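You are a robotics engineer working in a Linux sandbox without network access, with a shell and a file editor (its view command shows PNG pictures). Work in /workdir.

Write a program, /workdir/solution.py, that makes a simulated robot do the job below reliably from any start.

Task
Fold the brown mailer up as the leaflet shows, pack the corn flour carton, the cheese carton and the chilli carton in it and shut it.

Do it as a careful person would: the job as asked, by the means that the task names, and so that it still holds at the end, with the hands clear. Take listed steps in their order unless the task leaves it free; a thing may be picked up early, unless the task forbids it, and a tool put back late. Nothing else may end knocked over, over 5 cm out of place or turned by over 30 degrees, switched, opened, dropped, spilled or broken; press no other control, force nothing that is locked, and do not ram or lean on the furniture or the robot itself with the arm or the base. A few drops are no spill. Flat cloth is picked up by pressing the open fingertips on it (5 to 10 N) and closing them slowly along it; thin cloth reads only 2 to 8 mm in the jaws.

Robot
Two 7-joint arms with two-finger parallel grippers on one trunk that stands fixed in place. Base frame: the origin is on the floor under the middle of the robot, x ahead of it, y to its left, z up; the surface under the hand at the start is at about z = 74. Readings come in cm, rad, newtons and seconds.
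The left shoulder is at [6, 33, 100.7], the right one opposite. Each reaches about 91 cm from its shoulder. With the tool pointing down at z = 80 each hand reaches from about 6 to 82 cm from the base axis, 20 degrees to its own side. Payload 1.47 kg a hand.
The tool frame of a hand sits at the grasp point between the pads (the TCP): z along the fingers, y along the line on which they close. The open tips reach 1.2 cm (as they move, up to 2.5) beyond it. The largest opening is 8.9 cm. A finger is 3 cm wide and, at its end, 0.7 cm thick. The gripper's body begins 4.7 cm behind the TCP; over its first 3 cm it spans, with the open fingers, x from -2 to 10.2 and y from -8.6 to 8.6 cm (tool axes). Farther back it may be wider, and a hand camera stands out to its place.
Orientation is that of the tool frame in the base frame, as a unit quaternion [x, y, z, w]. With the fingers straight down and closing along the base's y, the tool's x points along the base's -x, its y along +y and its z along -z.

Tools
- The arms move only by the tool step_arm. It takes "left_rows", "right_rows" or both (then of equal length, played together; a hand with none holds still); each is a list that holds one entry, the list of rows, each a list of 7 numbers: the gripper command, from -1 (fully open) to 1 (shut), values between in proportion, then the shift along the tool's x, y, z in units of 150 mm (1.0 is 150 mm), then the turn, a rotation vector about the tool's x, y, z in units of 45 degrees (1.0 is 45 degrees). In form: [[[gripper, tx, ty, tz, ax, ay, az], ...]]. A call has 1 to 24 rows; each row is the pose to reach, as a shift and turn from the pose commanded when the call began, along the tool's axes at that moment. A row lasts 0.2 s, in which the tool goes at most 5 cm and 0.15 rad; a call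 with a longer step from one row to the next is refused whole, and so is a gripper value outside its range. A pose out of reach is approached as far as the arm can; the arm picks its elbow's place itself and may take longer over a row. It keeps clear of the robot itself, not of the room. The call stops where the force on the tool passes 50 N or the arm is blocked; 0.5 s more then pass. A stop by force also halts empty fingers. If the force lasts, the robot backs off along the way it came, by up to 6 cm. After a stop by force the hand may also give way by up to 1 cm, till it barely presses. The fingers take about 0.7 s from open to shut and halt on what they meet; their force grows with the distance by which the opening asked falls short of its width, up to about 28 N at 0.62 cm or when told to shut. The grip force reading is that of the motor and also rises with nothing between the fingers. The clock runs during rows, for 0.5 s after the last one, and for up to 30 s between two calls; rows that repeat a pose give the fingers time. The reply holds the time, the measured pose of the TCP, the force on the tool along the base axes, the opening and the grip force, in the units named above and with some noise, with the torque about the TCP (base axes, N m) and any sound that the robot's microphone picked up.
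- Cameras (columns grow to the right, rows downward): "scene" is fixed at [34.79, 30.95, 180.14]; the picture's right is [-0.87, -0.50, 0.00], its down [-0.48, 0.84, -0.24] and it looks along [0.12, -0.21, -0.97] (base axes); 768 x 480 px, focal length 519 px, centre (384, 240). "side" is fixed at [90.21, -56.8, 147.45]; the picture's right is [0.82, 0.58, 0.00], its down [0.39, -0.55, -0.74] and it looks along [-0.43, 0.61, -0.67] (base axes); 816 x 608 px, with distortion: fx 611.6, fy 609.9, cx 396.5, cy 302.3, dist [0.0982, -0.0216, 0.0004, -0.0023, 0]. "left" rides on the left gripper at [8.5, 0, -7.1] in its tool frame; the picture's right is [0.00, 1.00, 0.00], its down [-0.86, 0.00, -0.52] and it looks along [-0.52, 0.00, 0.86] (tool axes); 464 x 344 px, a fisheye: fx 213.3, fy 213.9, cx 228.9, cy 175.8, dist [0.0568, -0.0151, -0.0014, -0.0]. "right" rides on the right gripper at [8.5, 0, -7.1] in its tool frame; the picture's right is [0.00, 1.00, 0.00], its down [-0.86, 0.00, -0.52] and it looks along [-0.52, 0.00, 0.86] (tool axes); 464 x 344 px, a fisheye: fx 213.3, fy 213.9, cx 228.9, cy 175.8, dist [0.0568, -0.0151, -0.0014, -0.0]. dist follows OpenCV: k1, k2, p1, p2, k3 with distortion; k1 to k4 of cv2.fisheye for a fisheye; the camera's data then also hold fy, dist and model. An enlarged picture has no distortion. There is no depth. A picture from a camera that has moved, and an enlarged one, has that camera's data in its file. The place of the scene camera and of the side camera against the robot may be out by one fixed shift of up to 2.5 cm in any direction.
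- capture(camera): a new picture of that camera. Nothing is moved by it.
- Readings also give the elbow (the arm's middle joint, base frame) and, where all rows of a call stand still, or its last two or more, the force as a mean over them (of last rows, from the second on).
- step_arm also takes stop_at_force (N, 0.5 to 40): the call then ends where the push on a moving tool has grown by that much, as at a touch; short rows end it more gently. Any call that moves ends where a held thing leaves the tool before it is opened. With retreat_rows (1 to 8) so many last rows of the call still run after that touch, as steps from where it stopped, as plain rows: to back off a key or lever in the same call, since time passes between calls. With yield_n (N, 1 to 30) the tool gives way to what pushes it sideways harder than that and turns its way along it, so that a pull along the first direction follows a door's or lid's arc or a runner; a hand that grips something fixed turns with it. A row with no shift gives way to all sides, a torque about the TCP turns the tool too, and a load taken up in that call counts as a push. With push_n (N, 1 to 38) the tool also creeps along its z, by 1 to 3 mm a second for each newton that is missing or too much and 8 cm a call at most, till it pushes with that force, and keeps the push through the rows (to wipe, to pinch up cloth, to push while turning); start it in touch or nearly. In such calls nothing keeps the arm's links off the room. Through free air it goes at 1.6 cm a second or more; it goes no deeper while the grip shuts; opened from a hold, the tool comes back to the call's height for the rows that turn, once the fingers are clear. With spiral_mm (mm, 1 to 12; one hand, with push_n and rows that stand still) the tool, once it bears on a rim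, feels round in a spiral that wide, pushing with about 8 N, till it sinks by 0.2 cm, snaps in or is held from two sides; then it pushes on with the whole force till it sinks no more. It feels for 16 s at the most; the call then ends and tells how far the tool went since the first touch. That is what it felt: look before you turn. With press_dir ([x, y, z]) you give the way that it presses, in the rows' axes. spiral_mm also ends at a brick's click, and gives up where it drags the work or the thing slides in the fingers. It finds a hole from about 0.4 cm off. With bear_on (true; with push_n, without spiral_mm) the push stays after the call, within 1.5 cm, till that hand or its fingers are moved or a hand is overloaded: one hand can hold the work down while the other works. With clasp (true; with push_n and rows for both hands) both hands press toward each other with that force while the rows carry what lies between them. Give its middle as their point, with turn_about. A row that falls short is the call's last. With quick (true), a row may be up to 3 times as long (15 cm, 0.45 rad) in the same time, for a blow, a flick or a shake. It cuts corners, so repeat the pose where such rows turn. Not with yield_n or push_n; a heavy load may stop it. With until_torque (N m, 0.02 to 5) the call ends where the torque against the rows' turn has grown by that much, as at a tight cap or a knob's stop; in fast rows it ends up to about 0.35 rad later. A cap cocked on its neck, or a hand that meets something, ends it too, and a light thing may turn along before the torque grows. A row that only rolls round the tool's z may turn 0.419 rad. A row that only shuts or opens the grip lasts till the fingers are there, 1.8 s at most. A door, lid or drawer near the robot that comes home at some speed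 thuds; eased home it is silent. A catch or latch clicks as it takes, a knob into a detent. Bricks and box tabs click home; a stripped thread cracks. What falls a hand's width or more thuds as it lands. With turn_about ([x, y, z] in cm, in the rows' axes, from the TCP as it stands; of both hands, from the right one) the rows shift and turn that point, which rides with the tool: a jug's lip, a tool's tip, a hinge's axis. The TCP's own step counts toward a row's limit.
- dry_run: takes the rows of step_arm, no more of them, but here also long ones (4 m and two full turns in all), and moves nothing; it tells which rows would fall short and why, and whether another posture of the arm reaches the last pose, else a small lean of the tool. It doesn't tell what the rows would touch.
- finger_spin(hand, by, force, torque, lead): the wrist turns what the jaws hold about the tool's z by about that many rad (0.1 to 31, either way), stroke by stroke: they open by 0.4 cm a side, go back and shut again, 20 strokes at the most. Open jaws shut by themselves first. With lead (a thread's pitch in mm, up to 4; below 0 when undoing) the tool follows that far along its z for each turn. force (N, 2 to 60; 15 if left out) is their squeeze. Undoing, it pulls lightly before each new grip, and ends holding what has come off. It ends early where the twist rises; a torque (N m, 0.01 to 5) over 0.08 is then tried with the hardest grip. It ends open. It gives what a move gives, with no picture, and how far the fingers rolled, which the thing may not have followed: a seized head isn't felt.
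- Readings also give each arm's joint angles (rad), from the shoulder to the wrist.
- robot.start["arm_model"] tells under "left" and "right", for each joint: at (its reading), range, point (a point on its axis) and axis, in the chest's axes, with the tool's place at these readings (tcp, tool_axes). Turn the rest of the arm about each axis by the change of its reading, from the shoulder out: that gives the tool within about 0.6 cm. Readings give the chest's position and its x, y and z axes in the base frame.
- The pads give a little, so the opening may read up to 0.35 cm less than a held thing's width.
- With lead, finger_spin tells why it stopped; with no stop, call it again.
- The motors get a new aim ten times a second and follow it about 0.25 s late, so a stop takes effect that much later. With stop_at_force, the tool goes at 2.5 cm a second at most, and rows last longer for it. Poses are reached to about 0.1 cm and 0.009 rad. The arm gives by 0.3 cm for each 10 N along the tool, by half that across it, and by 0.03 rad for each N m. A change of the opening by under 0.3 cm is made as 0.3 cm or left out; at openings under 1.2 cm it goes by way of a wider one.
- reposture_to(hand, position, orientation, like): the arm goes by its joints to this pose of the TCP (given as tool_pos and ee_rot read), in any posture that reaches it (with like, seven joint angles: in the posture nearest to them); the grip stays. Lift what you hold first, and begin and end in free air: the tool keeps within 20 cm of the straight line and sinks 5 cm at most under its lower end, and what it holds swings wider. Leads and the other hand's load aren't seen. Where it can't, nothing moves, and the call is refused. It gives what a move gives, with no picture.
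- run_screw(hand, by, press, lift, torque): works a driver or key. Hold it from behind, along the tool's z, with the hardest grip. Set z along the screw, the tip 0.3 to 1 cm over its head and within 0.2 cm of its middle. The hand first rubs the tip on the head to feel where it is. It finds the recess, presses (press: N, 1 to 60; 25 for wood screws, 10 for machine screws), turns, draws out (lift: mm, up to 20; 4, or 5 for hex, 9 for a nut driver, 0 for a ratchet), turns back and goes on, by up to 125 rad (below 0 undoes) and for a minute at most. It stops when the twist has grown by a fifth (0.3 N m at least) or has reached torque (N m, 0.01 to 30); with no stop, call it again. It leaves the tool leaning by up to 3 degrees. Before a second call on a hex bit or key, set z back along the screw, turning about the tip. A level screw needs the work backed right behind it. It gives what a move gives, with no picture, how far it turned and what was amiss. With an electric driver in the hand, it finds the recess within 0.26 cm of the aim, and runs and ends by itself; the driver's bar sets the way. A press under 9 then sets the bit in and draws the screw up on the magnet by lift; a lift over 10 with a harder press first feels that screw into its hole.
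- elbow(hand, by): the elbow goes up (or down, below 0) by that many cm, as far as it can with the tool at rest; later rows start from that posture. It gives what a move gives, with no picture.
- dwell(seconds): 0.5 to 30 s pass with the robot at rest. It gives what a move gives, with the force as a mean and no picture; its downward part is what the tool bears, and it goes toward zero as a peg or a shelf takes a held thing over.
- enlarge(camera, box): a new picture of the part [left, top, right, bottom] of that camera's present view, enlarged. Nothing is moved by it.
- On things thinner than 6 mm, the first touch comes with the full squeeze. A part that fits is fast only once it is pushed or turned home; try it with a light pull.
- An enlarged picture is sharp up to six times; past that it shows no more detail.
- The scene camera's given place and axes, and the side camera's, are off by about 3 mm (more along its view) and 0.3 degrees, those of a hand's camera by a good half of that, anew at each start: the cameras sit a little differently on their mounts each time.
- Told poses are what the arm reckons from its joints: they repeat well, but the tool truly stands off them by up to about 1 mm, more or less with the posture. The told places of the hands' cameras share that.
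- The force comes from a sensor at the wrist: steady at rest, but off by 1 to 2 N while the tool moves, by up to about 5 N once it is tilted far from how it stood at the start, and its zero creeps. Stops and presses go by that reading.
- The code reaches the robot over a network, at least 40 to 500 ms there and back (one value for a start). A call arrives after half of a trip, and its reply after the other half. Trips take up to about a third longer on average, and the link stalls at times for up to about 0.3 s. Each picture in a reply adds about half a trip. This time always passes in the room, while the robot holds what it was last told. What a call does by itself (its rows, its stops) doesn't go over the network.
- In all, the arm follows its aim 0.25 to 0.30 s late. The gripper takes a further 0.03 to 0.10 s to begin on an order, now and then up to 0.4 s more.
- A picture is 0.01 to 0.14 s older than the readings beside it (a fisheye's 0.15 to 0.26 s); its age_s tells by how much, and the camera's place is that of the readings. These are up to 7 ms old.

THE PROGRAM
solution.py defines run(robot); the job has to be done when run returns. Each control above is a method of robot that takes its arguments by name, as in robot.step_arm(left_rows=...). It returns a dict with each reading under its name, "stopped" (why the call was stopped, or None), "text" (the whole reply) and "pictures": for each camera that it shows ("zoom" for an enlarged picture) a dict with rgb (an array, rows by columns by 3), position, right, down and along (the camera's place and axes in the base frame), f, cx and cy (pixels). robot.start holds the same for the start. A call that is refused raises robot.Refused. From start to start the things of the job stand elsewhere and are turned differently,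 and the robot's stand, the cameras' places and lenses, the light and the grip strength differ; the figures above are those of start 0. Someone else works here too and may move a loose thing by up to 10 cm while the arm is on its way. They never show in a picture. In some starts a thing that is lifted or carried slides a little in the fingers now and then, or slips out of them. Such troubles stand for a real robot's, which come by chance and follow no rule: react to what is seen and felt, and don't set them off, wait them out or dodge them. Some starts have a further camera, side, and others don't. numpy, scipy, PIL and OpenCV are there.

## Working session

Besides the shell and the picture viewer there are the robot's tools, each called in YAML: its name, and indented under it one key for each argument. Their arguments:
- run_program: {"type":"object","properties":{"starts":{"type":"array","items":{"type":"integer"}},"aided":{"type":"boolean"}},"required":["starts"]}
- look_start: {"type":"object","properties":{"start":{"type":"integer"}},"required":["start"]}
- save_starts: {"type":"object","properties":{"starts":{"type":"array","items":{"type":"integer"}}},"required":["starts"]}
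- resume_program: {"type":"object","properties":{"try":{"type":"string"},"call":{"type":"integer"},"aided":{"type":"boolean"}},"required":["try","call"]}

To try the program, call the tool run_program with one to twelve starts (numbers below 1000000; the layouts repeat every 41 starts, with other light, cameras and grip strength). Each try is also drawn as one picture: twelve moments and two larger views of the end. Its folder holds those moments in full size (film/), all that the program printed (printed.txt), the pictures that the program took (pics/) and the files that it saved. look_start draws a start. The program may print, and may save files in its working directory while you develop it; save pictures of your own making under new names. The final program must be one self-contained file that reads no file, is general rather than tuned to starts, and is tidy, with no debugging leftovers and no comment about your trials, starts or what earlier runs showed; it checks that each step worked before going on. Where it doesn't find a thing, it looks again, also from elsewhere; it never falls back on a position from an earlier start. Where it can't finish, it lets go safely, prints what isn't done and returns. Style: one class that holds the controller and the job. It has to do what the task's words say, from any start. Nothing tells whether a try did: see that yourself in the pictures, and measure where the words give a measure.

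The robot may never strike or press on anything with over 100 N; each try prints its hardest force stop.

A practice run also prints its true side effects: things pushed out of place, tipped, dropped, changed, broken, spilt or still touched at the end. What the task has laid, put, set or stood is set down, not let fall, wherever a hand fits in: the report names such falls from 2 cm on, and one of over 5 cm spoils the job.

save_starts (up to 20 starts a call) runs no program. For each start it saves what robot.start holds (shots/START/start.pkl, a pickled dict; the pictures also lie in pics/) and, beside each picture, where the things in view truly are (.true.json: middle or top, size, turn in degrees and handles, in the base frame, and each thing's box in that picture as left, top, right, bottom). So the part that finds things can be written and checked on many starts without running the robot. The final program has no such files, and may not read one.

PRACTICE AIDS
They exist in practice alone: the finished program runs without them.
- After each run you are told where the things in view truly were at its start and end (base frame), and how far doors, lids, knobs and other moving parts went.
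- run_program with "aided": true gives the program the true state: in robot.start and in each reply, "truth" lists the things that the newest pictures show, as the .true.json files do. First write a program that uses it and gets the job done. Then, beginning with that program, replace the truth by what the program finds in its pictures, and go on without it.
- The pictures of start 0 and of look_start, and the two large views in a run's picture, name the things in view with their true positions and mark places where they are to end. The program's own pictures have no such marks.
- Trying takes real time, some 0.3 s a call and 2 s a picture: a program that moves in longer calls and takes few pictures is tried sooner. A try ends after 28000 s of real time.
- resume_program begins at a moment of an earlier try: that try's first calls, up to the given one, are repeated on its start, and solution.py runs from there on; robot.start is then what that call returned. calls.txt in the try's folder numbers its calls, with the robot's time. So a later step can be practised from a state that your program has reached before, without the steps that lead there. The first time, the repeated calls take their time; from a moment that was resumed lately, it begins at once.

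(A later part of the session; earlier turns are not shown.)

```bash
cd /workdir && sed -n 276,456p src/d_job.py
```

```text
            self.locate(*self.HANDS)
        raise RuntimeError('the lid could not be lifted off the table')

    def peel(self, hand, squeeze):
        """Lifts the lid by friction on its wing's far edge, so that the back crease takes a first set."""
        slant = rot(Z, -19.5)
        outward, axes = slant @ Y, slant @ rot(Z, 2) @ rot(X, -3.5) @ self.ALONG
        pad = axes @ self.far_pad(self.OPEN, 0.2, 1.35)
        edge = vec(12.4, 23.7, 0) - 1.35 * slant @ X
        self.move(hand, (edge + 1.2 * outward + 8 * Z - pad, axes, self.OPEN), edge + 1.2 * outward + Z - pad, hold=3)
        free = self.force(hand)
        self.move(hand, edge + 1.2 * outward - 0.5 * Z - pad, speed=1, stop_at_force=2)
        edge[2] = (self.at(hand) + pad)[2] - 0.02
        gap, push = 0.8, 0
        while push < squeeze:
            gap -= 0.2 if push < 2 else 0.12
            if gap < -1.4:
                return False
            self.move(hand, edge + gap * outward - pad, hold=3)
            push = (self.force(hand) - free) @ outward
        crease = vec(0, 6.4, edge[2])
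        arm = edge + gap * outward - crease
        self.move(hand, *[crease + rot(X, a) @ (arm - ramp(a, (0, 12), (0, 0.15)) * Y) - pad for a in range(2, 49, 2)], hold=3)
        push = (self.force(hand) - free) @ rot(X, 48) @ outward
        self.shift(hand, vec(0, 2, 2))
        return push > 1.5

    def scoop_lid(self, hand):
        """Gets a finger under the lifted wing, swings the lid upright and pinches the wing."""
        def pose(angle, radius, opening=self.OPEN):
            late = ramp(angle, (25, 75), (0, 1))
            axes = rot(Z, 17 * (1 - late)) @ rot(Y, 45 * late) @ self.ALONG
            contact = vec(11.8 + 2.4 * late, 6.4, 0.15) + rot(X, angle) @ Y * (radius - 1.3 * late)
            return contact - axes @ self.far_pad(opening, 2.7 + 0.7 * late, 1.5 * (1 - late)), axes, opening

        place, axes, _ = pose(11, 19)
        self.move(hand, (place + 6 * Z, axes), place, hold=3)
        free = self.force(hand)
        for radius in np.arange(18.2, 16, -0.2):
            self.move(hand, pose(11, radius), hold=3)
            if (self.force(hand) - free)[1] > 2.5:
                break
        else:
            return False
        self.move(hand, *[pose(a, radius) for a in (14, 17, 20, *range(25, 91, 5))], speed=12, hold=1)
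        self.move(hand, *[pose(90, radius, opening) for opening in (7, 5, 3, 1.5, 0)], hold=4)
        return self.pinches_card(hand)

    def pinches_card(self, hand):
        return 0.12 < self.width(hand) < 0.7

    def start_front_crease(self, hand):
        """Holds the front wall down and lifts the rest of the blank by the pinched wing."""
        holder = self.OTHER[hand]
        self.let_up(holder)
        self.locate(holder)
        self.bear_on(holder, 4, -9.4, self.ACROSS, self.OPEN, 20)
        start = self.at(hand)
        arc = [start + 12.6 * (rot(X, a) @ Y - Y) for a in range(0, 69, 4)]
        self.move(hand, *arc[1:], *arc[:7:-1], speed=12, hold=1)
        self.shift(holder, vec(1, -3, 6), vec(12, 0, 12))
        self.move(hand, *arc[6::-2], speed=8, hold=1)
        self.stand_by(holder)
        self.expect({'front': 32}, 10)
        self.locate(holder)
        self.hold_base(holder, 5, 0)
        self.set_jaws(hand, 3, hold=1)
        self.shift(hand, vec(7, 0, 7))
        self.stand_by(hand)
        self.expect({'back': 39}, 10)
        self.locate(hand)
        if min(self.angles['front'], self.angles['back']) < 15:
            raise RuntimeError('the front and back crease took no set')

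    def fold_front(self, hand):
        """Folds the front wall far over the base, so that it springs back to nearly upright."""
        def pose(angle, gap=0.0):
            axes = rot(X, ramp(angle, (30, 100), (12, 0))) @ self.ACROSS
            radius = ramp(angle, (30, 70, 100, 130), (6.3, 6, 4.8, 5.4)) + gap
            contact = vec(7.3, -6.4, 0.15) + rot(-X, angle) @ vec(0, -radius, -0.15)
            return contact - axes @ vec(-1.55, 0, -ramp(angle, (30, 70, 95), (2.2, 1.5, 0))), axes

        if self.pose[0] < 43:
            self.let_up(self.OTHER[hand])
            self.slide_blank(vec(min(45, self.edge + 23), -3, -90))
            self.hold_base(self.OTHER[hand], 5, 0)
            self.locate(hand)
        self.move(hand, vec(10, -15, 12), pose(28, 1.7))
        self.move(hand, *map(pose, range(30, 133, 6)), speed=6, hold=1)
        self.move(hand, *map(pose, range(136, 177, 4)), speed=6, stop_at_force=11)
        self.move(hand, *map(pose, np.linspace(140, 75, 8)), pose(70, 1)[0] + 9 * Z, speed=10)
        self.stand_by(hand)
        self.expect({'front': 71}, 10)

    def fold_back(self, hand):
        """The same for the back wall: first by the wing, then by the wall itself."""
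        def pose(angle, inward=0.0, gap=0.0):
            axes = rot(X, -15 * inward) @ rot(Y, 45 * (1 - inward)) @ self.ALONG
            normal = rot(X, angle) @ Z
            contact = vec(12.6 - 6.4 * inward, 6.4, 0.15) + rot(X, angle) @ vec(0, 13 - 7.5 * inward, -0.15 - gap)
            depth = ramp(angle, (70, 95), (2.5, 0))
            lead = max(normal @ axes @ vec(a, b, -depth) for a in (-1.6, 1.6) for b in (-0.65, 0.65))
            return contact - lead * normal, axes

        self.let_up(self.OTHER[hand])
        self.hold_flap(self.OTHER[hand])
        self.locate(hand)
        first = self.angles['back'] - 10
        place, axes = pose(first, gap=1)
        self.move(hand, (vec(24, 6, 18), axes), place + vec(9, 0, 4), place)
        self.move(hand, *map(pose, np.linspace(first, 120, 16)), speed=12)
        inward = [pose(120 + 5 * k, k) for k in np.linspace(0, 1, 7)]
        self.move(hand, *inward, speed=10, hold=1)
        self.move(hand, *[pose(a, 1) for a in range(130, 171, 4)], speed=6, stop_at_force=11)
        self.move(hand, pose(135, 1), *inward[::-1], *map(pose, range(112, 63, -8)), speed=15)
        self.shift(hand, vec(9, 0, 6))
        self.stand_by(hand)
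        self.expect({'back': 73}, 10)
        self.locate(hand)
        if min(self.angles['front'], self.angles['back']) < 55:
            raise RuntimeError('the front and back wall do not stay up')

    # ---------------------------------------------------------------- ears and side walls

    def fold_ear(self, hand, wall):
        """Folds the ear nearly flat on its wall, so that it springs back to a right angle."""
        end = 1 if wall == 'back' else -1
        up = rot(X, end * self.angles[wall]) @ Y * end
        inward = end * np.cross(X, up)
        crease = vec(10.5, 6.4 * end, 0.15) + 2.8 * up

        def pose(angle, gap=0.0):
            axes = rot(Z, -end * ramp(angle, (70, 160), (0, 35))) @ rot(Y, 50) @ self.ACROSS
            cos, sin = math.cos(math.radians(angle)), math.sin(math.radians(angle))
            normal = cos * inward - sin * X
            lead = 0.15 + gap + abs(normal @ axes[:, :2]) @ (1.6, 0.65)
            return crease + 4.2 * (cos * X + sin * inward) - lead * normal, axes

        (place, axes), steep = pose(-10, 1.5), rot(Y, 30) @ self.ACROSS
        self.move(hand, (place + vec(8, 0, 9), steep, 0), (place + vec(4, 0, 3), axes), place)
        self.move(hand, *map(pose, np.linspace(-10, 175, 17)), speed=10, hold=1)
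        self.move(hand, *map(pose, np.linspace(155, 70, 6)), (pose(70)[0] + vec(4, 0, 5), steep), speed=15)
        self.expect({f'{hand} {wall} ear': 85})
        if wall in self.loose:
            self.expect({wall: min(self.angles[wall], 57)}, 8)

    def fold_ears(self, hand):
        """Folds all four ears. The hand ends gripping the front wall."""
        for worker in (hand, self.OTHER[hand]):
            if worker != hand:
                self.pinch_front(hand, 15)
                self.let_up(worker)
                self.locate(worker)
            for wall in ('front', 'back'):
                for _ in range(3):
                    self.fold_ear(worker, wall)
                    self.stand_by(worker)
                    self.locate(worker)
                    if not self.shows_instead({f'{worker} {wall} ear': 5}):
                        break
                else:
                    raise RuntimeError(f'the {worker} {wall} ear could not be folded')

    def right_back_wall(self, hand):
        """Pushes the back wall up again, which the work on its ears has let sag."""
        def pose(angle):
            return vec(11.2, 7.15, 0.15) + rot(X, angle) @ vec(0, 10, -0.15), rot(Y, 50) @ self.ALONG

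        self.move(hand, (vec(23, 8, 13), pose(0)[1]), pose(35)[0] + vec(9, 0, 5), pose(35))
        self.move(hand, *map(pose, np.linspace(35, 96, 8)), speed=10, hold=2)
        self.move(hand, pose(80), pose(70), pose(65)[0] + vec(10, 0, 6), speed=10)
        self.stand_by(hand)
        self.expect({'back': 71}, 8)

    def pinch(self, hand, grip, axes, opening, aside=0 * Y):
        """Comes down astride a wall that stands this far aside, and closes the jaws while drawing it to the grip."""
        self.move(hand, (grip + aside - 13 * axes[:, 2], axes, opening), grip + aside)
        self.move(hand, *[(grip + k * aside, None, k * opening) for k in np.linspace(0.85, 0, 7)], hold=4)

    def pinch_front(self, hand, lean=0):
        """Grips the front wall from above and holds it at this lean, which keeps the box in place."""
```

```bash
cd /workdir && cat src/b_motion.py; cat b.py
```

```text
    # ---------------------------------------------------------------- moving

    def sync(self, hand):
        self.tcp[hand] = np.array(self.reading[hand + '_tool_pos'], float)
        self.axes[hand] = Rotation.from_quat(self.reading[hand + '_ee_rot']).as_matrix()

    def tip(self, hand):
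        return self.tcp[hand] + self.TIP * self.axes[hand][:, 2]

    def width(self, hand):
        return self.reading[hand + '_width']

    @staticmethod
    def complete(way):
        """A waypoint is a place, or (place, attitude, opening) with None for what stays as it is."""
        return (*way, None, None)[:3] if isinstance(way, tuple) else (way, None, None)

    def interpolate(self, ways, speed):
        """Each hand's poses, a row apart, through waypoints that the hands pass together.

        Below the height of the box's walls, a hand sinks by at most a centimetre a row. A half turn
        leads the camera round the inner side, as the wrist cannot pass the outer one.
        """
        poses = {hand: [(self.tip(hand), self.axes[hand], self.jaws[hand])] for hand in ways}
        for stage in zip(*ways.values()):
            legs, count = {}, 1
            for hand, way in zip(ways, stage):
                now = poses[hand][-1]
                goal = [old if new is None else new for old, new in zip(now, self.complete(way))]
                turn = Rotation.from_matrix(now[1].T @ goal[1]).as_rotvec()
                midway = now[1] @ Rotation.from_rotvec(turn / 2).as_matrix()
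                if abs(turn[2]) > 2.4 and midway[1, 0] * self.SIDE[hand] < 0:
                    turn *= 1 - 2 * math.pi / np.linalg.norm(turn)
                legs[hand] = now, goal[0] - now[0], turn, goal[2] - now[2]
                count = max(count, np.linalg.norm(legs[hand][1]) / (0.2 * speed), np.linalg.norm(turn) / 0.13)
            share = 0
            while share < 1 - 1e-6:
                gentle = [(max(now[0][2] + share * shift[2] - self.table - 8, 0) + 1) / -shift[2]
                          for now, shift, _, _ in legs.values() if shift[2] < 0]
                share += min(1 - share, 1 / math.ceil(count - 1e-6), *gentle)
                for hand, ((place, axes, opening), shift, turn, widen) in legs.items():
                    poses[hand].append((place + share * shift, axes @ Rotation.from_rotvec(share * turn).as_matrix(),
                                        opening + share * widen))
        return {hand: path[1:] for hand, path in poses.items()}

    def row(self, hand, place, axes, opening):
        shift = self.axes[hand].T @ (place - self.TIP * axes[:, 2] - self.tcp[hand]) / 15
        turn = Rotation.from_matrix(self.axes[hand].T @ axes).as_rotvec() / (math.pi / 4)
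        return [float(v) for v in (np.clip(1 - 2 * opening / self.OPEN, -1, 1), *shift, *turn)]

    def play(self, ways, speed=20, hold=0, **options):
        """Moves the hands through waypoints in the base frame. Returns whether a touch ended the move."""
        paths = {hand: path + path[-1:] * hold for hand, path in self.interpolate(ways, speed).items()}
        while any(paths.values()):
            rows = {hand + '_rows': [[self.row(hand, *pose) for pose in path[:24]]] for hand, path in paths.items()}
            self.reading = self.robot.step_arm(**rows, **options)
            self.clicks += self.reading['text'].count('click')
            stop = self.reading['stopped']
            done = re.search(r'row (\d+)', stop or '')
            done = max(1, int(done.group(1))) if done else 24
            for hand, path in paths.items():
                place, self.axes[hand], self.jaws[hand] = path[:done][-1]
                self.tcp[hand] = place - self.TIP * self.axes[hand][:, 2]
                give = 0.3 + 0.05 * np.linalg.norm(self.reading[hand + '_force'])
                if stop or 'push_n' in options or np.linalg.norm(self.tcp[hand] - self.reading[hand + '_tool_pos']) > give:
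                    self.sync(hand)
            if stop and 'held thing' not in stop:
                if 'stop_at_force' in options:
                    return True
                raise RuntimeError(stop)
            rest = {hand: path[done:] or path[-1:] * bool(stop) for hand, path in paths.items()}
            paths = self.interpolate(rest, 21)
        return False

    def frame(self, hand):
        return rot(Z, self.pose[2]) * (self.SIDE[hand], 1, 1)

    def move(self, hand, *ways, **options):
        """As play, for one hand in its own view of the mailer's frame."""
        frame, origin = self.frame(hand), vec(*self.pose[:2], self.table)
        return self.play({hand: [(None if place is None else origin + frame @ place,
                                  None if axes is None else frame @ axes * (1, self.SIDE[hand], 1), opening)
                                 for place, axes, opening in map(self.complete, ways)]}, **options)

    def at(self, hand):
        return self.frame(hand).T @ (self.tip(hand) - (*self.pose[:2], self.table))

    def attitude(self, hand):
        return self.frame(hand).T @ self.axes[hand] * (1, self.SIDE[hand], 1)

    def force(self, hand):
        return self.frame(hand).T @ self.reading[hand + '_force']

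    def shift(self, hand, *steps, **options):
        """Moves on from where the hand truly is, by one step after another."""
        self.sync(hand)
        return self.move(hand, *(self.at(hand) + np.cumsum(steps, 0)), **options)

    def set_jaws(self, hand, *openings, hold=3):
        self.play({hand: [(None, None, opening) for opening in openings]}, hold=hold)

    def press(self, hand, force, hold, *ways, **options):
        """Presses straight down with this force, through the waypoints if there are any."""
        down = [float(v) for v in -self.axes[hand][2]]
        self.move(hand, *(ways or [None]), hold=hold, push_n=force, press_dir=down, **options)

    def settle(self, hand, force):
        """Lowers the hand gently until it bears with this force."""
        for _ in range(6):
            height = self.tip(hand)[2]
            self.press(hand, force, 6)
            if height - self.tip(hand)[2] < 0.25:
                return

    def stand_by(self, hand):
        """Takes the hand beside the mailer, where its camera overlooks it, and the arm to its usual posture."""
        post = vec(26, -3, 22), self.ACROSS, 0
        self.move(hand, post, hold=1)
        if self.untwist(hand):
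            self.move(hand, post, hold=1)
        elif self.drift(hand)[:3].max() > 0.15:
            self.reposture(hand, self.tcp[hand], self.axes[hand])

    def drift(self, hand):
        return abs(vec(*self.reading[hand + '_joint angles']) - self.POSTURE)

    def reposture(self, hand, tcp, axes):
        try:
            self.reading = self.robot.reposture_to(hand=hand, position=tcp.tolist(), like=self.POSTURE,
                                                   orientation=Rotation.from_matrix(axes).as_quat().tolist())
        except self.robot.Refused:
            return
        self.sync(hand)

    def lower_elbow(self, hand):
        """Swings the elbow outward, so that the shoulder stays within its range when the wrist comes close."""
        self.reading = self.robot.elbow(hand=hand, by=min(-0.5, self.table + 34 - self.reading[hand + '_elbow'][2]))

    def untwist(self, hand):
        """Unwinds an arm whose joints have strayed far; the tool swings wide then, so it goes high up first."""
        if self.drift(hand).max() < 1.3:
            return False
        high = vec(38, -30 * self.SIDE[hand], self.table + 41)
        self.play({hand: [high]})
        self.reposture(hand, high - 6 * Z, self.upright(hand))
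        return True

    def shortening(self, opening):
        """How far the fingertips draw back from their shut place at this opening."""
        return 5.46 - 5.48 * math.sqrt(1 - ((opening / 2 - 4.45) / 5.48 + 0.64) ** 2)

    def far_pad(self, opening, depth, aside=0.0):
        """A point on the pad of the finger at +y, this far back from its end, in the tool's axes."""
        return vec(aside, opening / 2, -self.shortening(opening) - depth)

    def bear_on(self, hand, x, y, axes, opening, force=22):
        """Sets the fingertips on the card and leaves them pressing it down."""
        half = opening / 2 + 0.65
        lowest = min((axes @ vec(a, b, -self.shortening(opening)))[2] for a in (-1.5, 1.5) for b in (-half, half))
        self.move(hand, (vec(x, y, 13), axes, opening), vec(x, y, 0.8 - lowest))
        self.press(hand, force, 10, bear_on=True)
        if self.force(hand)[2] < force / 2 or self.at(hand)[2] + lowest > 1:
            raise RuntimeError('the mailer could not be held down')

#!/usr/bin/env python3
"""b.py final | b.py [from=TRY:STEP] [last=N] [v=a,b] [film=a,b] [snap=1,2] [cams=side,scene] [extra=file]"""
import sys, pickle, base64, glob, ast
src = ''.join(open(f'/workdir/src/{n}.py').read() for n in ('a_head', 'b_motion', 'c_vision', 'd_job'))
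if sys.argv[1:] == ['final']: src += open('/workdir/src/z_run.py').read()
else:
    o = dict(a.split('=') for a in sys.argv[1:]); call, first, state = 0, 0, ''
    if 'from' in o:
        t, k = o['from'].split(':'); d = glob.glob(f'/workdir/runs/{t}*')[0]; first = int(k)
        call, st = pickle.load(open(f'{d}/state{k}.pkl', 'rb')); state = base64.b64encode(pickle.dumps(st)).decode(); print('resume', d.split('/')[-1], call)
    L = lambda k, d='': [x for x in o.get(k, d).split(',') if x]
    src += f"CALL={call}; FIRST={first}; LAST={o.get('last')}; STATE={state!r}; VERBOSE={L('v')}; FILM={L('film')}; SNAP={[int(x) for x in L('snap')]}; CAMS={L('cams','side')}\n" + open('/workdir/dev.py').read()
    if 'extra' in o: src += open(o['extra']).read()
ast.parse(src); open('/workdir/solution.py', 'w').write(src)
```

```bash
cd /workdir && cat src/c_vision.py; cat src/z_run.py; ls runs | tail -20; cat sm.py lk.py
```

```text
    # ---------------------------------------------------------------- shapes

    @staticmethod
    def dense(corners):
        """An outline with a point about every centimetre."""
        corners = np.asarray(corners, float)
        return np.concatenate([np.linspace(a, b, max(1, round(np.linalg.norm(b - a))), endpoint=False)
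                               for a, b in zip(corners, np.roll(corners, -1, 0))])

    @staticmethod
    def grid(xs, ys, z):
        return np.stack(np.meshgrid(xs, ys, [z], indexing='ij'), -1)[:, :, 0]

    def cut_blank(self):
        panels = {}
        for name, (parent, crease, axis, half) in self.MIDDLE_PANELS.items():
            panels[name] = (parent, crease, axis, half + [(-x, y) for x, y in half[::-1]])
        for hand, side in self.SIDE.items():
            for name, (parent, crease, outline) in self.SIDE_PANELS.items():
                parent = parent if parent in self.MIDDLE_PANELS else f'{hand} {parent}'
                panels[f'{hand} {name}'] = (parent, (side * crease, 0), -side * Y, [(side * x, y) for x, y in outline])
        return {name: (parent, vec(*crease, 0), axis, self.dense([(x, y, 0) for x, y in outline]))
                for name, (parent, crease, axis, outline) in panels.items()}

    def mailer_faces(self, angles):
        """For each panel, the outlines of its two faces in the mailer's frame."""
        frames, faces = {None: (np.eye(3), self.HALF_CARD * Z)}, {}
        for name, (parent, crease, axis, outline) in self.panels.items():
            turn, shift = frames[parent]
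            own = turn @ rot(axis, angles[name])
            frames[name] = own, shift + (turn - own) @ crease
            faces[name] = np.stack([(outline + k * self.HALF_CARD * Z) @ own.T + frames[name][1] for k in (-1, 1)])
        return faces

    def carton_faces(self, name):
        length, width, height = self.CARTONS[name]
        foot = vec((1, 1, 0), (-1, 1, 0), (-1, -1, 0), (1, -1, 0)) * (length / 2, width / 2, 0)
        sides = [[a, b, b + height * Z, a + height * Z] for a, b in zip(foot, np.roll(foot, 1, 0))]
        return {k: np.stack([self.dense(corners)] * 2) for k, corners in enumerate([foot + height * Z] + sides)}

    def placed(self, points, pose):
        return points @ rot(Z, pose[2]).T + (pose[0], pose[1], self.table)

    # ---------------------------------------------------------------- seeing

    def view(self, hand):
        """A new picture from the hand's camera, with each pixel's hue and colour strength."""
        view = dict(self.robot.capture(camera=hand)['pictures'][hand])
        rgb = cv2.GaussianBlur(view['rgb'].astype(np.float32), (0, 0), 0.7)
        log = np.log(rgb + 6)
        chroma = log[..., :2] - log[..., 1:]
        view['lit'] = rgb.max(2) > 42
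        view['lit'][int(0.88 * len(rgb)):] = False
        if hand not in self.grey:
            grey = vec(-0.03, 0.04)
            for radius in (0.18, 0.12, 0.08, 0.06):
                grey = np.median(chroma[view['lit'] & (np.linalg.norm(chroma - grey, axis=2) < radius)], 0)
            self.grey[hand] = grey
        a, b = np.moveaxis(chroma - self.grey[hand], 2, 0)
        view['hue'], view['strength'] = np.degrees(np.arctan2(b, a)), np.hypot(a, b)
        return view

    def tint(self, view, colour):
        """How much of the colour each pixel has, from 0 to 1."""
        hue, spread, low, high = self.COLOURS[colour]
        near = np.clip((spread + 3 - abs(wrap(view['hue'] - hue))) / 6, 0, 1)
        return np.float32(near * np.clip((view['strength'] - low) / (high - low), 0, 1) * view['lit'])

    @staticmethod
    def project(view, points):
        rays = (points - view['position']) @ np.column_stack([view['right'], view['down'], view['along']])
        radius = np.hypot(rays[..., 0], rays[..., 1]) + 1e-9
        angle = np.minimum(np.arctan2(radius, rays[..., 2]), 1.6)
        scale = angle * np.polyval([*view['dist'][::-1], 1], angle * angle) / radius
        return rays[..., :2] * scale[..., None] * (view['f'], view['fy']) + (view['cx'], view['cy'])

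    @staticmethod
    def sample(image, pixels):
        flat = np.float32(pixels).reshape(-1, pixels.shape[-2], 2)
        return cv2.remap(np.float32(image), flat, None, cv2.INTER_LINEAR).reshape(pixels.shape[:-1])

    def silhouette(self, view, faces, pose):
        mask = np.zeros(view['lit'].shape, np.uint8)
        for face in faces.values():
            for outline in self.project(view, self.placed(face, pose)):
                cv2.fillPoly(mask, [np.int32(outline * 8)], 1, shift=3)
        return mask

    def search(self, faces, colour, views, guess, spans, steps):
        """The pose within spans of the guess at which the shape best covers the colour."""
        rims = [face.mean(0) for face in faces.values()]
        inner = np.concatenate([rim.mean(0) + k * (rim - rim.mean(0)) for rim in rims for k in (0.5, 0.85)])
        plan = np.zeros((160, 160), np.uint8)
        for rim in rims:
            cv2.fillPoly(plan, [np.int32(rim[:, :2] * 2 + 80.5)], 1)
        ring = np.argwhere(cv2.dilate(plan, np.ones((13, 13))) > cv2.dilate(plan, np.ones((7, 7))))
        outer = np.column_stack([(ring[:, ::-1] - 80) / 2, np.zeros(len(ring))])
        inner, outer = (points[np.linspace(0, len(points) - 1, 70).astype(int)] for points in (inner, outer))
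        xs, ys, yaws = (at + np.arange(-span, span + 1e-6, step) for at, span, step in zip(guess, spans, steps))
        shifts = self.grid(xs, ys, 0).reshape(-1, 1, 3)
        scores = np.zeros((len(yaws), len(shifts)))
        for view in views:
            hidden = self.sample(self.silhouette(view, faces, guess), self.project(view, self.placed(outer, guess)))
            weights = np.concatenate([np.ones(len(inner)), hidden - 1]) / len(inner)
            tint = self.tint(view, colour)
            for k, yaw in enumerate(yaws):
                points = self.placed(np.concatenate([inner, outer]), (0, 0, yaw)) + shifts
                scores[k] += self.sample(tint, self.project(view, points)) @ weights
        k, at = np.unravel_index(scores.argmax(), scores.shape)
        return vec(*shifts[at, 0, :2], yaws[k]), scores.max()

    def match_rim(self, view, tint, faces, pose, reach):
        """Points of the shape's silhouette: their indices, normals, offsets to the seen rim and its clarity."""
        mask = self.silhouette(view, faces, pose)
        outlines = [self.project(view, self.placed(face, pose)) for face in faces.values()]
        pixels = np.concatenate(outlines, 1)
        along = np.concatenate([np.roll(o[0], -1, 0) - np.roll(o[0], 1, 0) for o in outlines])
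        normals = along[:, ::-1] * (1, -1) / (np.linalg.norm(along, axis=1, keepdims=True) + 1e-9)
        normals = np.concatenate([normals, -normals])
        index = np.tile(np.arange(len(along)), 2)
        layer = (pixels[:, index] * normals).sum(2).argmax(0)
        pixels = pixels[layer, index]
        covered = self.sample(mask, pixels[:, None] + normals[:, None] * vec(-3, 2, 5)[:, None])
        steps = np.arange(-reach - 4, reach + 5)
        lines = pixels[:, None] + normals[:, None] * steps[:, None]
        lit = self.sample(view['lit'], lines)
        keep = (covered[:, 0] > 0.5) & (covered[:, 1:].max(1) < 0.2) & (lit[:, reach + 1:reach + 8].min(1) > 0.9)
        if not keep.any():
            return np.zeros(0, int), np.zeros(0, int), np.zeros((0, 2)), np.zeros(0), np.zeros(0)
        drop = cv2.filter2D(self.sample(tint, lines[keep]), -1, vec(1, 1, 1, 0, -1, -1, -1)[None] / 3)
        drop *= cv2.erode(lit[keep], np.ones((1, 7)))
        best = 4 + (drop * np.exp(-0.3 * (steps / reach) ** 2))[:, 4:-4].argmax(1)
        before, clarity, after = (drop[np.arange(len(best)), best + k] for k in (-1, 0, 1))
        offset = steps[best] + np.clip((after - before) / (2 * (2 * clarity - before - after) + 1e-6), -1, 1)
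        return layer[keep], index[keep], normals[keep], offset, clarity

    def fit(self, build, start, doubt, colour, views, reaches=(14, 9, 6, 4, 3)):
        """Fits a shape's silhouette to the pictures.

        The first three values are its pose and build() makes its faces from the others. Returns the
        values and the share of the silhouette in view that lies on a rim of the colour.
        """
        def points(values):
            return self.placed(np.concatenate(list(build(values[3:]).values()), 1), values)

        values, doubt = np.array(start, float), np.asarray(doubt, float)
        tints = [self.tint(view, colour) for view in views]
        for reach in reaches:
            trials = np.stack([points(values + 0.1 * step) for step in [0 * values, *np.eye(len(values))]])
            slopes, offsets, clear = [], [], []
            for view, tint in zip(views, tints):
                layer, index, normals, offset, clarity = self.match_rim(view, tint, build(values[3:]), values, reach)
                across = (self.project(view, trials[:, layer, index]) * normals).sum(2)
                slopes.append((across[1:] - across[0]).T / 0.1)
                offsets.append(offset)
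                clear.append(clarity > 0.35)
            slopes, offsets, clear = (np.concatenate(part) for part in (slopes, offsets, clear))
            change = np.zeros(len(values))
            for _ in range(6):
                weights = clear / (1 + ((offsets - slopes @ change) / max(1, reach / 3)) ** 2)
                normal = slopes.T @ (slopes * weights[:, None]) / 4 + np.diag(doubt ** -2)
                change = np.linalg.solve(normal, slopes.T @ (offsets * weights) / 4 + (start - values) / doubt ** 2)
            values += change
        on_rim = clear & (abs(offsets - slopes @ change) < 2)
        return values, on_rim.sum() / max(len(on_rim), 20)

    def find_edge(self, views):
        """How far ahead the table begins."""
        xs = np.arange(14, 56, 0.25)
        grid = self.grid(xs, np.arange(-44, 45, 2.0), self.table)
        rise = np.zeros(len(xs) - 8)
        for view in views:
            pixels = self.project(view, grid)
            top = self.sample(np.maximum(view['lit'] & (view['strength'] < 0.13), self.tint(view, 'card')), pixels)
            seen = self.sample(view['lit'], pixels) > 0.9
            rise += ((top[8:] - top[:-8]) * seen[8:] * seen[:-8]).sum(1)
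        return xs[4 + np.convolve(rise, np.ones(7), 'same').argmax()]

def run(robot):
    MailerPacker(robot).work()
056_start3
056_start5
057_start1
057_start13
057_start3
057_start5
058_start0
058_start13
058_start4
058_start7
059_start8
060_start13
061_start13
062_start13
063_start13
064_start13
065_start10
065_start11
065_start8
065_start9
#!/usr/bin/env python3
"""sm.py RUN... : condensed log"""
import sys, glob, re
for a in sys.argv[1:]:
  for d in sorted(glob.glob(f'/workdir/runs/{a}*')):
    print('==', d.split('/')[-1]); out = []; seen = {}
    for l in open(d + '/log.txt'):
        l = l.rstrip()
        m = re.match(r'(\d+) .* #(\d+) t=(\d+)', l)
        if m: out.append(f'\n{m[1]}@{m[2]}' if False else f'<{m[1]}@{m[2]}>'); continue
        m = re.match(r'\s+loc#(\d+) err ([-\d.]+),([-\d.]+),([-\d]+) sh([\d.]+)(.*)\|(.*)', l)
        if m:
            if max(abs(float(m[2])), abs(float(m[3]))) > .5 or abs(int(m[4])) > 1.5 or float(m[5]) < .78: out.append('\n' + l.strip()[:150] + '\n')
            else:
                ch = []
                for k, v in re.findall(r'(\w+)=(-?\d+)', m[7]):
                    if abs(seen.get(k, 0) - int(v)) > 5: ch.append(f'{k}{v}'); seen[k] = int(v)
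                out += ch
            continue
        if 'instead' in l and l.endswith('False') and float(re.search(r'm=([\d.]+)', l)[1]) < .2: continue
        if "click, click']" in l: out.append('click' + re.search(r'#\d+', l)[0]); continue
        m = re.match(r"\s+#\d+ peel.*r:\[\s*\S+\s+\S+\s+(\S+)\s*\] F\[\s*\S+\s+(\S+)", l)
        if m and "['" not in l:
            if float(m[1]) > 1 or float(m[2]) > 6: out.append("p" + m[2])
            continue
        if l.startswith('  inbox'): out.append(l.strip()[6:]); continue
        if l.endswith("['HELD-LEFT']"): out.append('HL'); continue
        m = re.match(r'\s+carton (\w+).* True \[\s*(\S+)\s+(\S+)\s+(\S+)\s*\] \(\[(\S+), (\S+), (\S+)\]', l)
        if m and float(m[7]) > 75.1 and abs(float(m[3]) - float(m[6])) < .7: out.append(f'{m[1]}({m[5]},{m[6]})'); continue
        out.append('\n' + re.sub(r'\s+', ' ', l)[:210] + '\n')
    print(re.sub(r'\n\s*\n', '\n', ' '.join(out)).replace('\n ', '\n').strip())
#!/usr/bin/env python3
"""lk.py RUN: lock_side forces, compact"""
import sys,glob,re
for d in sorted(glob.glob(f'runs/{sys.argv[1]}*')):
    o=[]; last=None
    for l in open(d+'/full.txt'):
        if ' lock_side:' not in l: continue
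        h=re.search(r'\| ([lr])\d',l)[1]
        m=re.search(h+r':\[\s*(\S+)\s+(\S+)\s+(\S+)\s*\] F\[\s*(\S+)\s+(\S+)\s+(\S+)\s*\] w(\S+)',l)
        if h!=last: o.append(f'\n {h}:'); last=h
        if float(m[3])<2.5: o.append(f"z{m[3]}F{float(m[6]):.0f}w{m[7]}"+('*'*l.count('click'))+('STOP' if 'limit' in l else ''))
    print(d[5:],*o)
```

```bash
cd /workdir; cat dev.py
```

```text
import pickle, base64, sys, traceback, time
np.set_printoptions(precision=1, suppress=True, linewidth=200)
_LOG = open('log.txt', 'w', buffering=1)
_print = print
def print(*a): _print(*a, file=_LOG)
def _ab(n): return ''.join(w[0] for w in n.split()).upper()
def corner(s, hand):
    m = s.robot.start['arm_model'][hand] if 'arm_model' in s.robot.start else None
    if m is None: return abs(s.reading[hand + '_elbow'][1]) + 6
    q = s.reading[hand + '_joint angles']; R = np.eye(3); t = np.zeros(3)
    for k in range(4):
        p = np.array(m['point'][k]); r = Rotation.from_rotvec(np.array(m['axis'][k]) * (q[k] - m['at'][k])).as_matrix(); t = t + R @ (p - r @ p); R = R @ r
    return abs((R @ (np.array(m['point'][4]) + 34.25 * np.array(m['axis'][4]) * np.sign(np.dot(np.subtract(m['point'][3], m['point'][4]), m['axis'][4]))) + t)[1])
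class Spy:
    def __init__(s, robot, base): s.r = robot; s.n = base; s.T = {}; s.start = robot.start; s.Refused = robot.Refused; s.fresh = {}; s.t = 0
    def __getattr__(s, k):
        f = getattr(s.r, k)
        def call(**kw):
            r = f(**kw); s.n += 1; s.t = r.get('time_s', s.t)
            if k == 'capture':
                for t in r.get('truth') or []:
                    n = t['name'].replace('brown mailer ', ''); s.T[n] = s.fresh[n] = t
            return r
        return call
class Dev(MailerPacker):
    STATE = ('pose', 'angles', 'loose', 'edge', 'cartons', 'grey', 'jaws', 'table', 'picked_at')
    def truth(s):
        f = s.robot.fresh; s.robot.fresh = {}; m = s.robot.T.get('brown mailer')
        if not m: return ''
        return f"M{m['centre'][0]},{m['centre'][1]},{m['yaw']:.0f}" + (f" tilt{m['tilt']}" if m['tilt'] else '') + ' ' + ' '.join(f"{_ab(n)}={t['now']:.0f}" for n, t in sorted(f.items()) if 'now' in t and abs(t['now']) > 2.4)
    def snap(s, tag):
        s.robot.fresh = {}
        for c in CAMS:
            if c in s.robot.start['pictures'] or c == 'scene': s.robot.capture(camera=c)
        print(f'  [{tag} #{s.robot.n}]', s.truth())
    def play(s, ways, *a, **o):
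        fr = sys._getframe(1)
        while fr.f_code.co_name in ('move', 'shift', 'set_jaws', 'stand_by', 'press', 'settle', 'wrapped'): fr = fr.f_back
        who = f'{fr.f_code.co_name}:{fr.f_lineno}'; step = s.robot.step_arm; notes = []
        def logged(**kw):
            r = step(**kw)
            notes.extend(l[:90] for l in r['text'].split('\n') if not l.startswith(('left_', 'right_', 'chest', 'time_s', 'left joints', 'right joints', 'stopped', 'stops so far', 'hardest press')))
            if r['stopped'] and 'changed by' not in r['stopped']: notes.append('HELD-LEFT' if 'held thing' in r['stopped'] else r['stopped'][8:110])
            return r
        s.robot.step_arm = logged
        goal = {h: p[-1] for h, p in s.interpolate(ways, 20).items()}
        try: return super().play(ways, *a, **o)
        finally:
            del s.robot.step_arm
            for h, (p, R, w) in goal.items():
                Rm = Rotation.from_quat(s.reading[h + '_ee_rot']).as_matrix(); d = np.linalg.norm(p - s.TIP * R[:, 2] - s.reading[h + '_tool_pos']); an = math.degrees(Rotation.from_matrix(R.T @ Rm).magnitude())
                if 'push_n' not in o and 'stop_at_force' not in o and (d > (1.7 if fr.f_code.co_name in ('let_up', 'lock_side', 'start_front_crease', 'slide_aside') else .9) or an > 4): notes.append(f'SHORT {h} {d:.1f}cm {an:.0f}deg j{np.array(s.reading[h + "_joint angles"])}')
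            if s.pose is not None:
                line = f"   #{s.robot.n} {who} " + ' '.join(f"{h[0]}:{s.at(h)} F{s.force(h)} w{s.width(h)}" for h in s.HANDS if h in ways or np.linalg.norm(s.force(h)) > 3)
                far = {h: corner(s, h) for h in ways}
                if far.get('left', 0) > 62: notes.append(f"ELBOW {far['left']:.0f}")
                _FULL.write(line + ' ' + str(notes or '') + ' | ' + ' '.join(f"{h[0]}{far[h]:.0f}{np.array(s.reading[h + '_joint angles'])}" for h in ways) + '\n')
                if notes or fr.f_code.co_name in VERBOSE: print(line, notes or '')
            elif notes: print(who, notes)
            if fr.f_code.co_name in FILM: s.snap(who)
    def fit(s, *a, **k):
        r = super().fit(*a, **k); s.last = r; return r
    def locate(s, *hands, **k):
        s.robot.fresh = {}; before = dict(pose=s.pose.copy(), angles=dict(s.angles), loose=dict(s.loose), grey=s.grey)
        try: return super().locate(*hands, **k)
        finally:
            m = s.robot.T.get('brown mailer'); e = ''
            if m: e = f"err {s.pose[0] - m['centre'][0]:.1f},{s.pose[1] - m['centre'][1]:.1f},{wrap(s.pose[2] - m['yaw']):.0f}"
            pickle.dump(dict(before, truth=dict(s.robot.fresh), views=[{k: v[k] for k in v if k not in ('lit', 'hue', 'strength')} for v in s.views], hands=hands), open(f'loc{s.robot.n:04d}.pkl', 'wb'))
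            print(f"  loc#{s.robot.n} {e or s.pose} sh{s.last[1]:.2f}", ' '.join(f'{_ab(n)}~{s.angles[n]:.0f}' for n in s.loose), '|', s.truth())
    def shows_instead(s, angles):
        found = []
        for view in s.views:
            feared, hoped = (s.silhouette(view, s.mailer_faces({**s.angles, **change}), s.pose) for change in (angles, {}))
            found.extend(s.tint(view, 'card')[(cv2.erode(feared, np.ones((3, 3))) > cv2.dilate(hoped, np.ones((7, 7)))) & view['lit']])
        r = super().shows_instead(angles); print(f'     instead {_ab(list(angles)[0])} n={len(found)} m={np.mean(found or [0]):.2f}', r); return r
    def untwist(s, hand):
        j = np.array(s.reading[hand + '_joint angles']); r = super().untwist(hand)
        if r: print('  UNTWIST', hand, j, np.array(s.reading[hand + '_joint angles']))
        return r
    def reposture(s, hand, *a):
        j = np.array(s.reading[hand + '_joint angles']); n = s.robot.n; super().reposture(hand, *a)
        _FULL.write(f"   #{s.robot.n} REPOSTURE {hand} {j} -> {np.array(s.reading[hand + '_joint angles'])}\n")
        if s.robot.n == n: print('  REPOSTURE REFUSED', hand, j)
    def find_in_box(s, hand, name):
        x = super().find_in_box(hand, name); t = s.robot.T.get(name + ' carton'); m = s.robot.T['brown mailer'] if t else None
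        q = t and rot(Z, -m['yaw']) @ (np.array(t['centre']) - m['centre'])
        print(f"  inbox {name[:4]} {x if x is None else round(x * s.SIDE[hand], 1)}", f"true({q[0]:.1f},{q[1]:.1f},z{t['centre'][2]},{wrap(t['yaw'] - m['yaw'] - 90, 180):.0f})" if t else '')
        return x
    def find_carton(s, name, *a, **k):
        ok = super().find_carton(name, *a, **k); t = s.robot.T.get(name + ' carton'); q = s.cartons.get(name)
        bad = t and q is not None and (np.hypot(q[0] - t['centre'][0], q[1] - t['centre'][1]) > .7 or abs(wrap(q[2] - t['yaw'], 180)) > 5)
        if not ok or bad or 'carton' in VERBOSE or sys._getframe(1).f_code.co_name == 'find_in_box': print('  carton', name, ok, q, t and (t['centre'], t['yaw']))
        return ok
def run(robot):
    global _FULL
    _FULL = open('full.txt', 'w', buffering=1)
    s = Dev(Spy(robot, CALL)); t0 = time.time()
    if STATE: s.__dict__.update(pickle.loads(base64.b64decode(STATE)))
    for k, (name, step) in list(enumerate(s.steps()))[FIRST:LAST]:
        pickle.dump((s.robot.n, {n: s.__dict__[n] for n in s.STATE if n in s.__dict__}), open(f'state{k}.pkl', 'wb'))
        print(f'{k} {name} #{s.robot.n} t={s.robot.t:.0f} real={time.time() - t0:.0f}')
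        try: step()
        except Exception as e:
            print('FAILED', repr(e)[:300], '' if isinstance(e, RuntimeError) else traceback.format_exc()); s.snap('fail'); s.let_go(); return
        if k == 0: print('  edge', s.edge, s.pose, s.cartons)
        if k in SNAP: s.snap('end')
    print(f'DONE #{s.robot.n} t={s.robot.t:.0f} real={time.time() - t0:.0f}')
```

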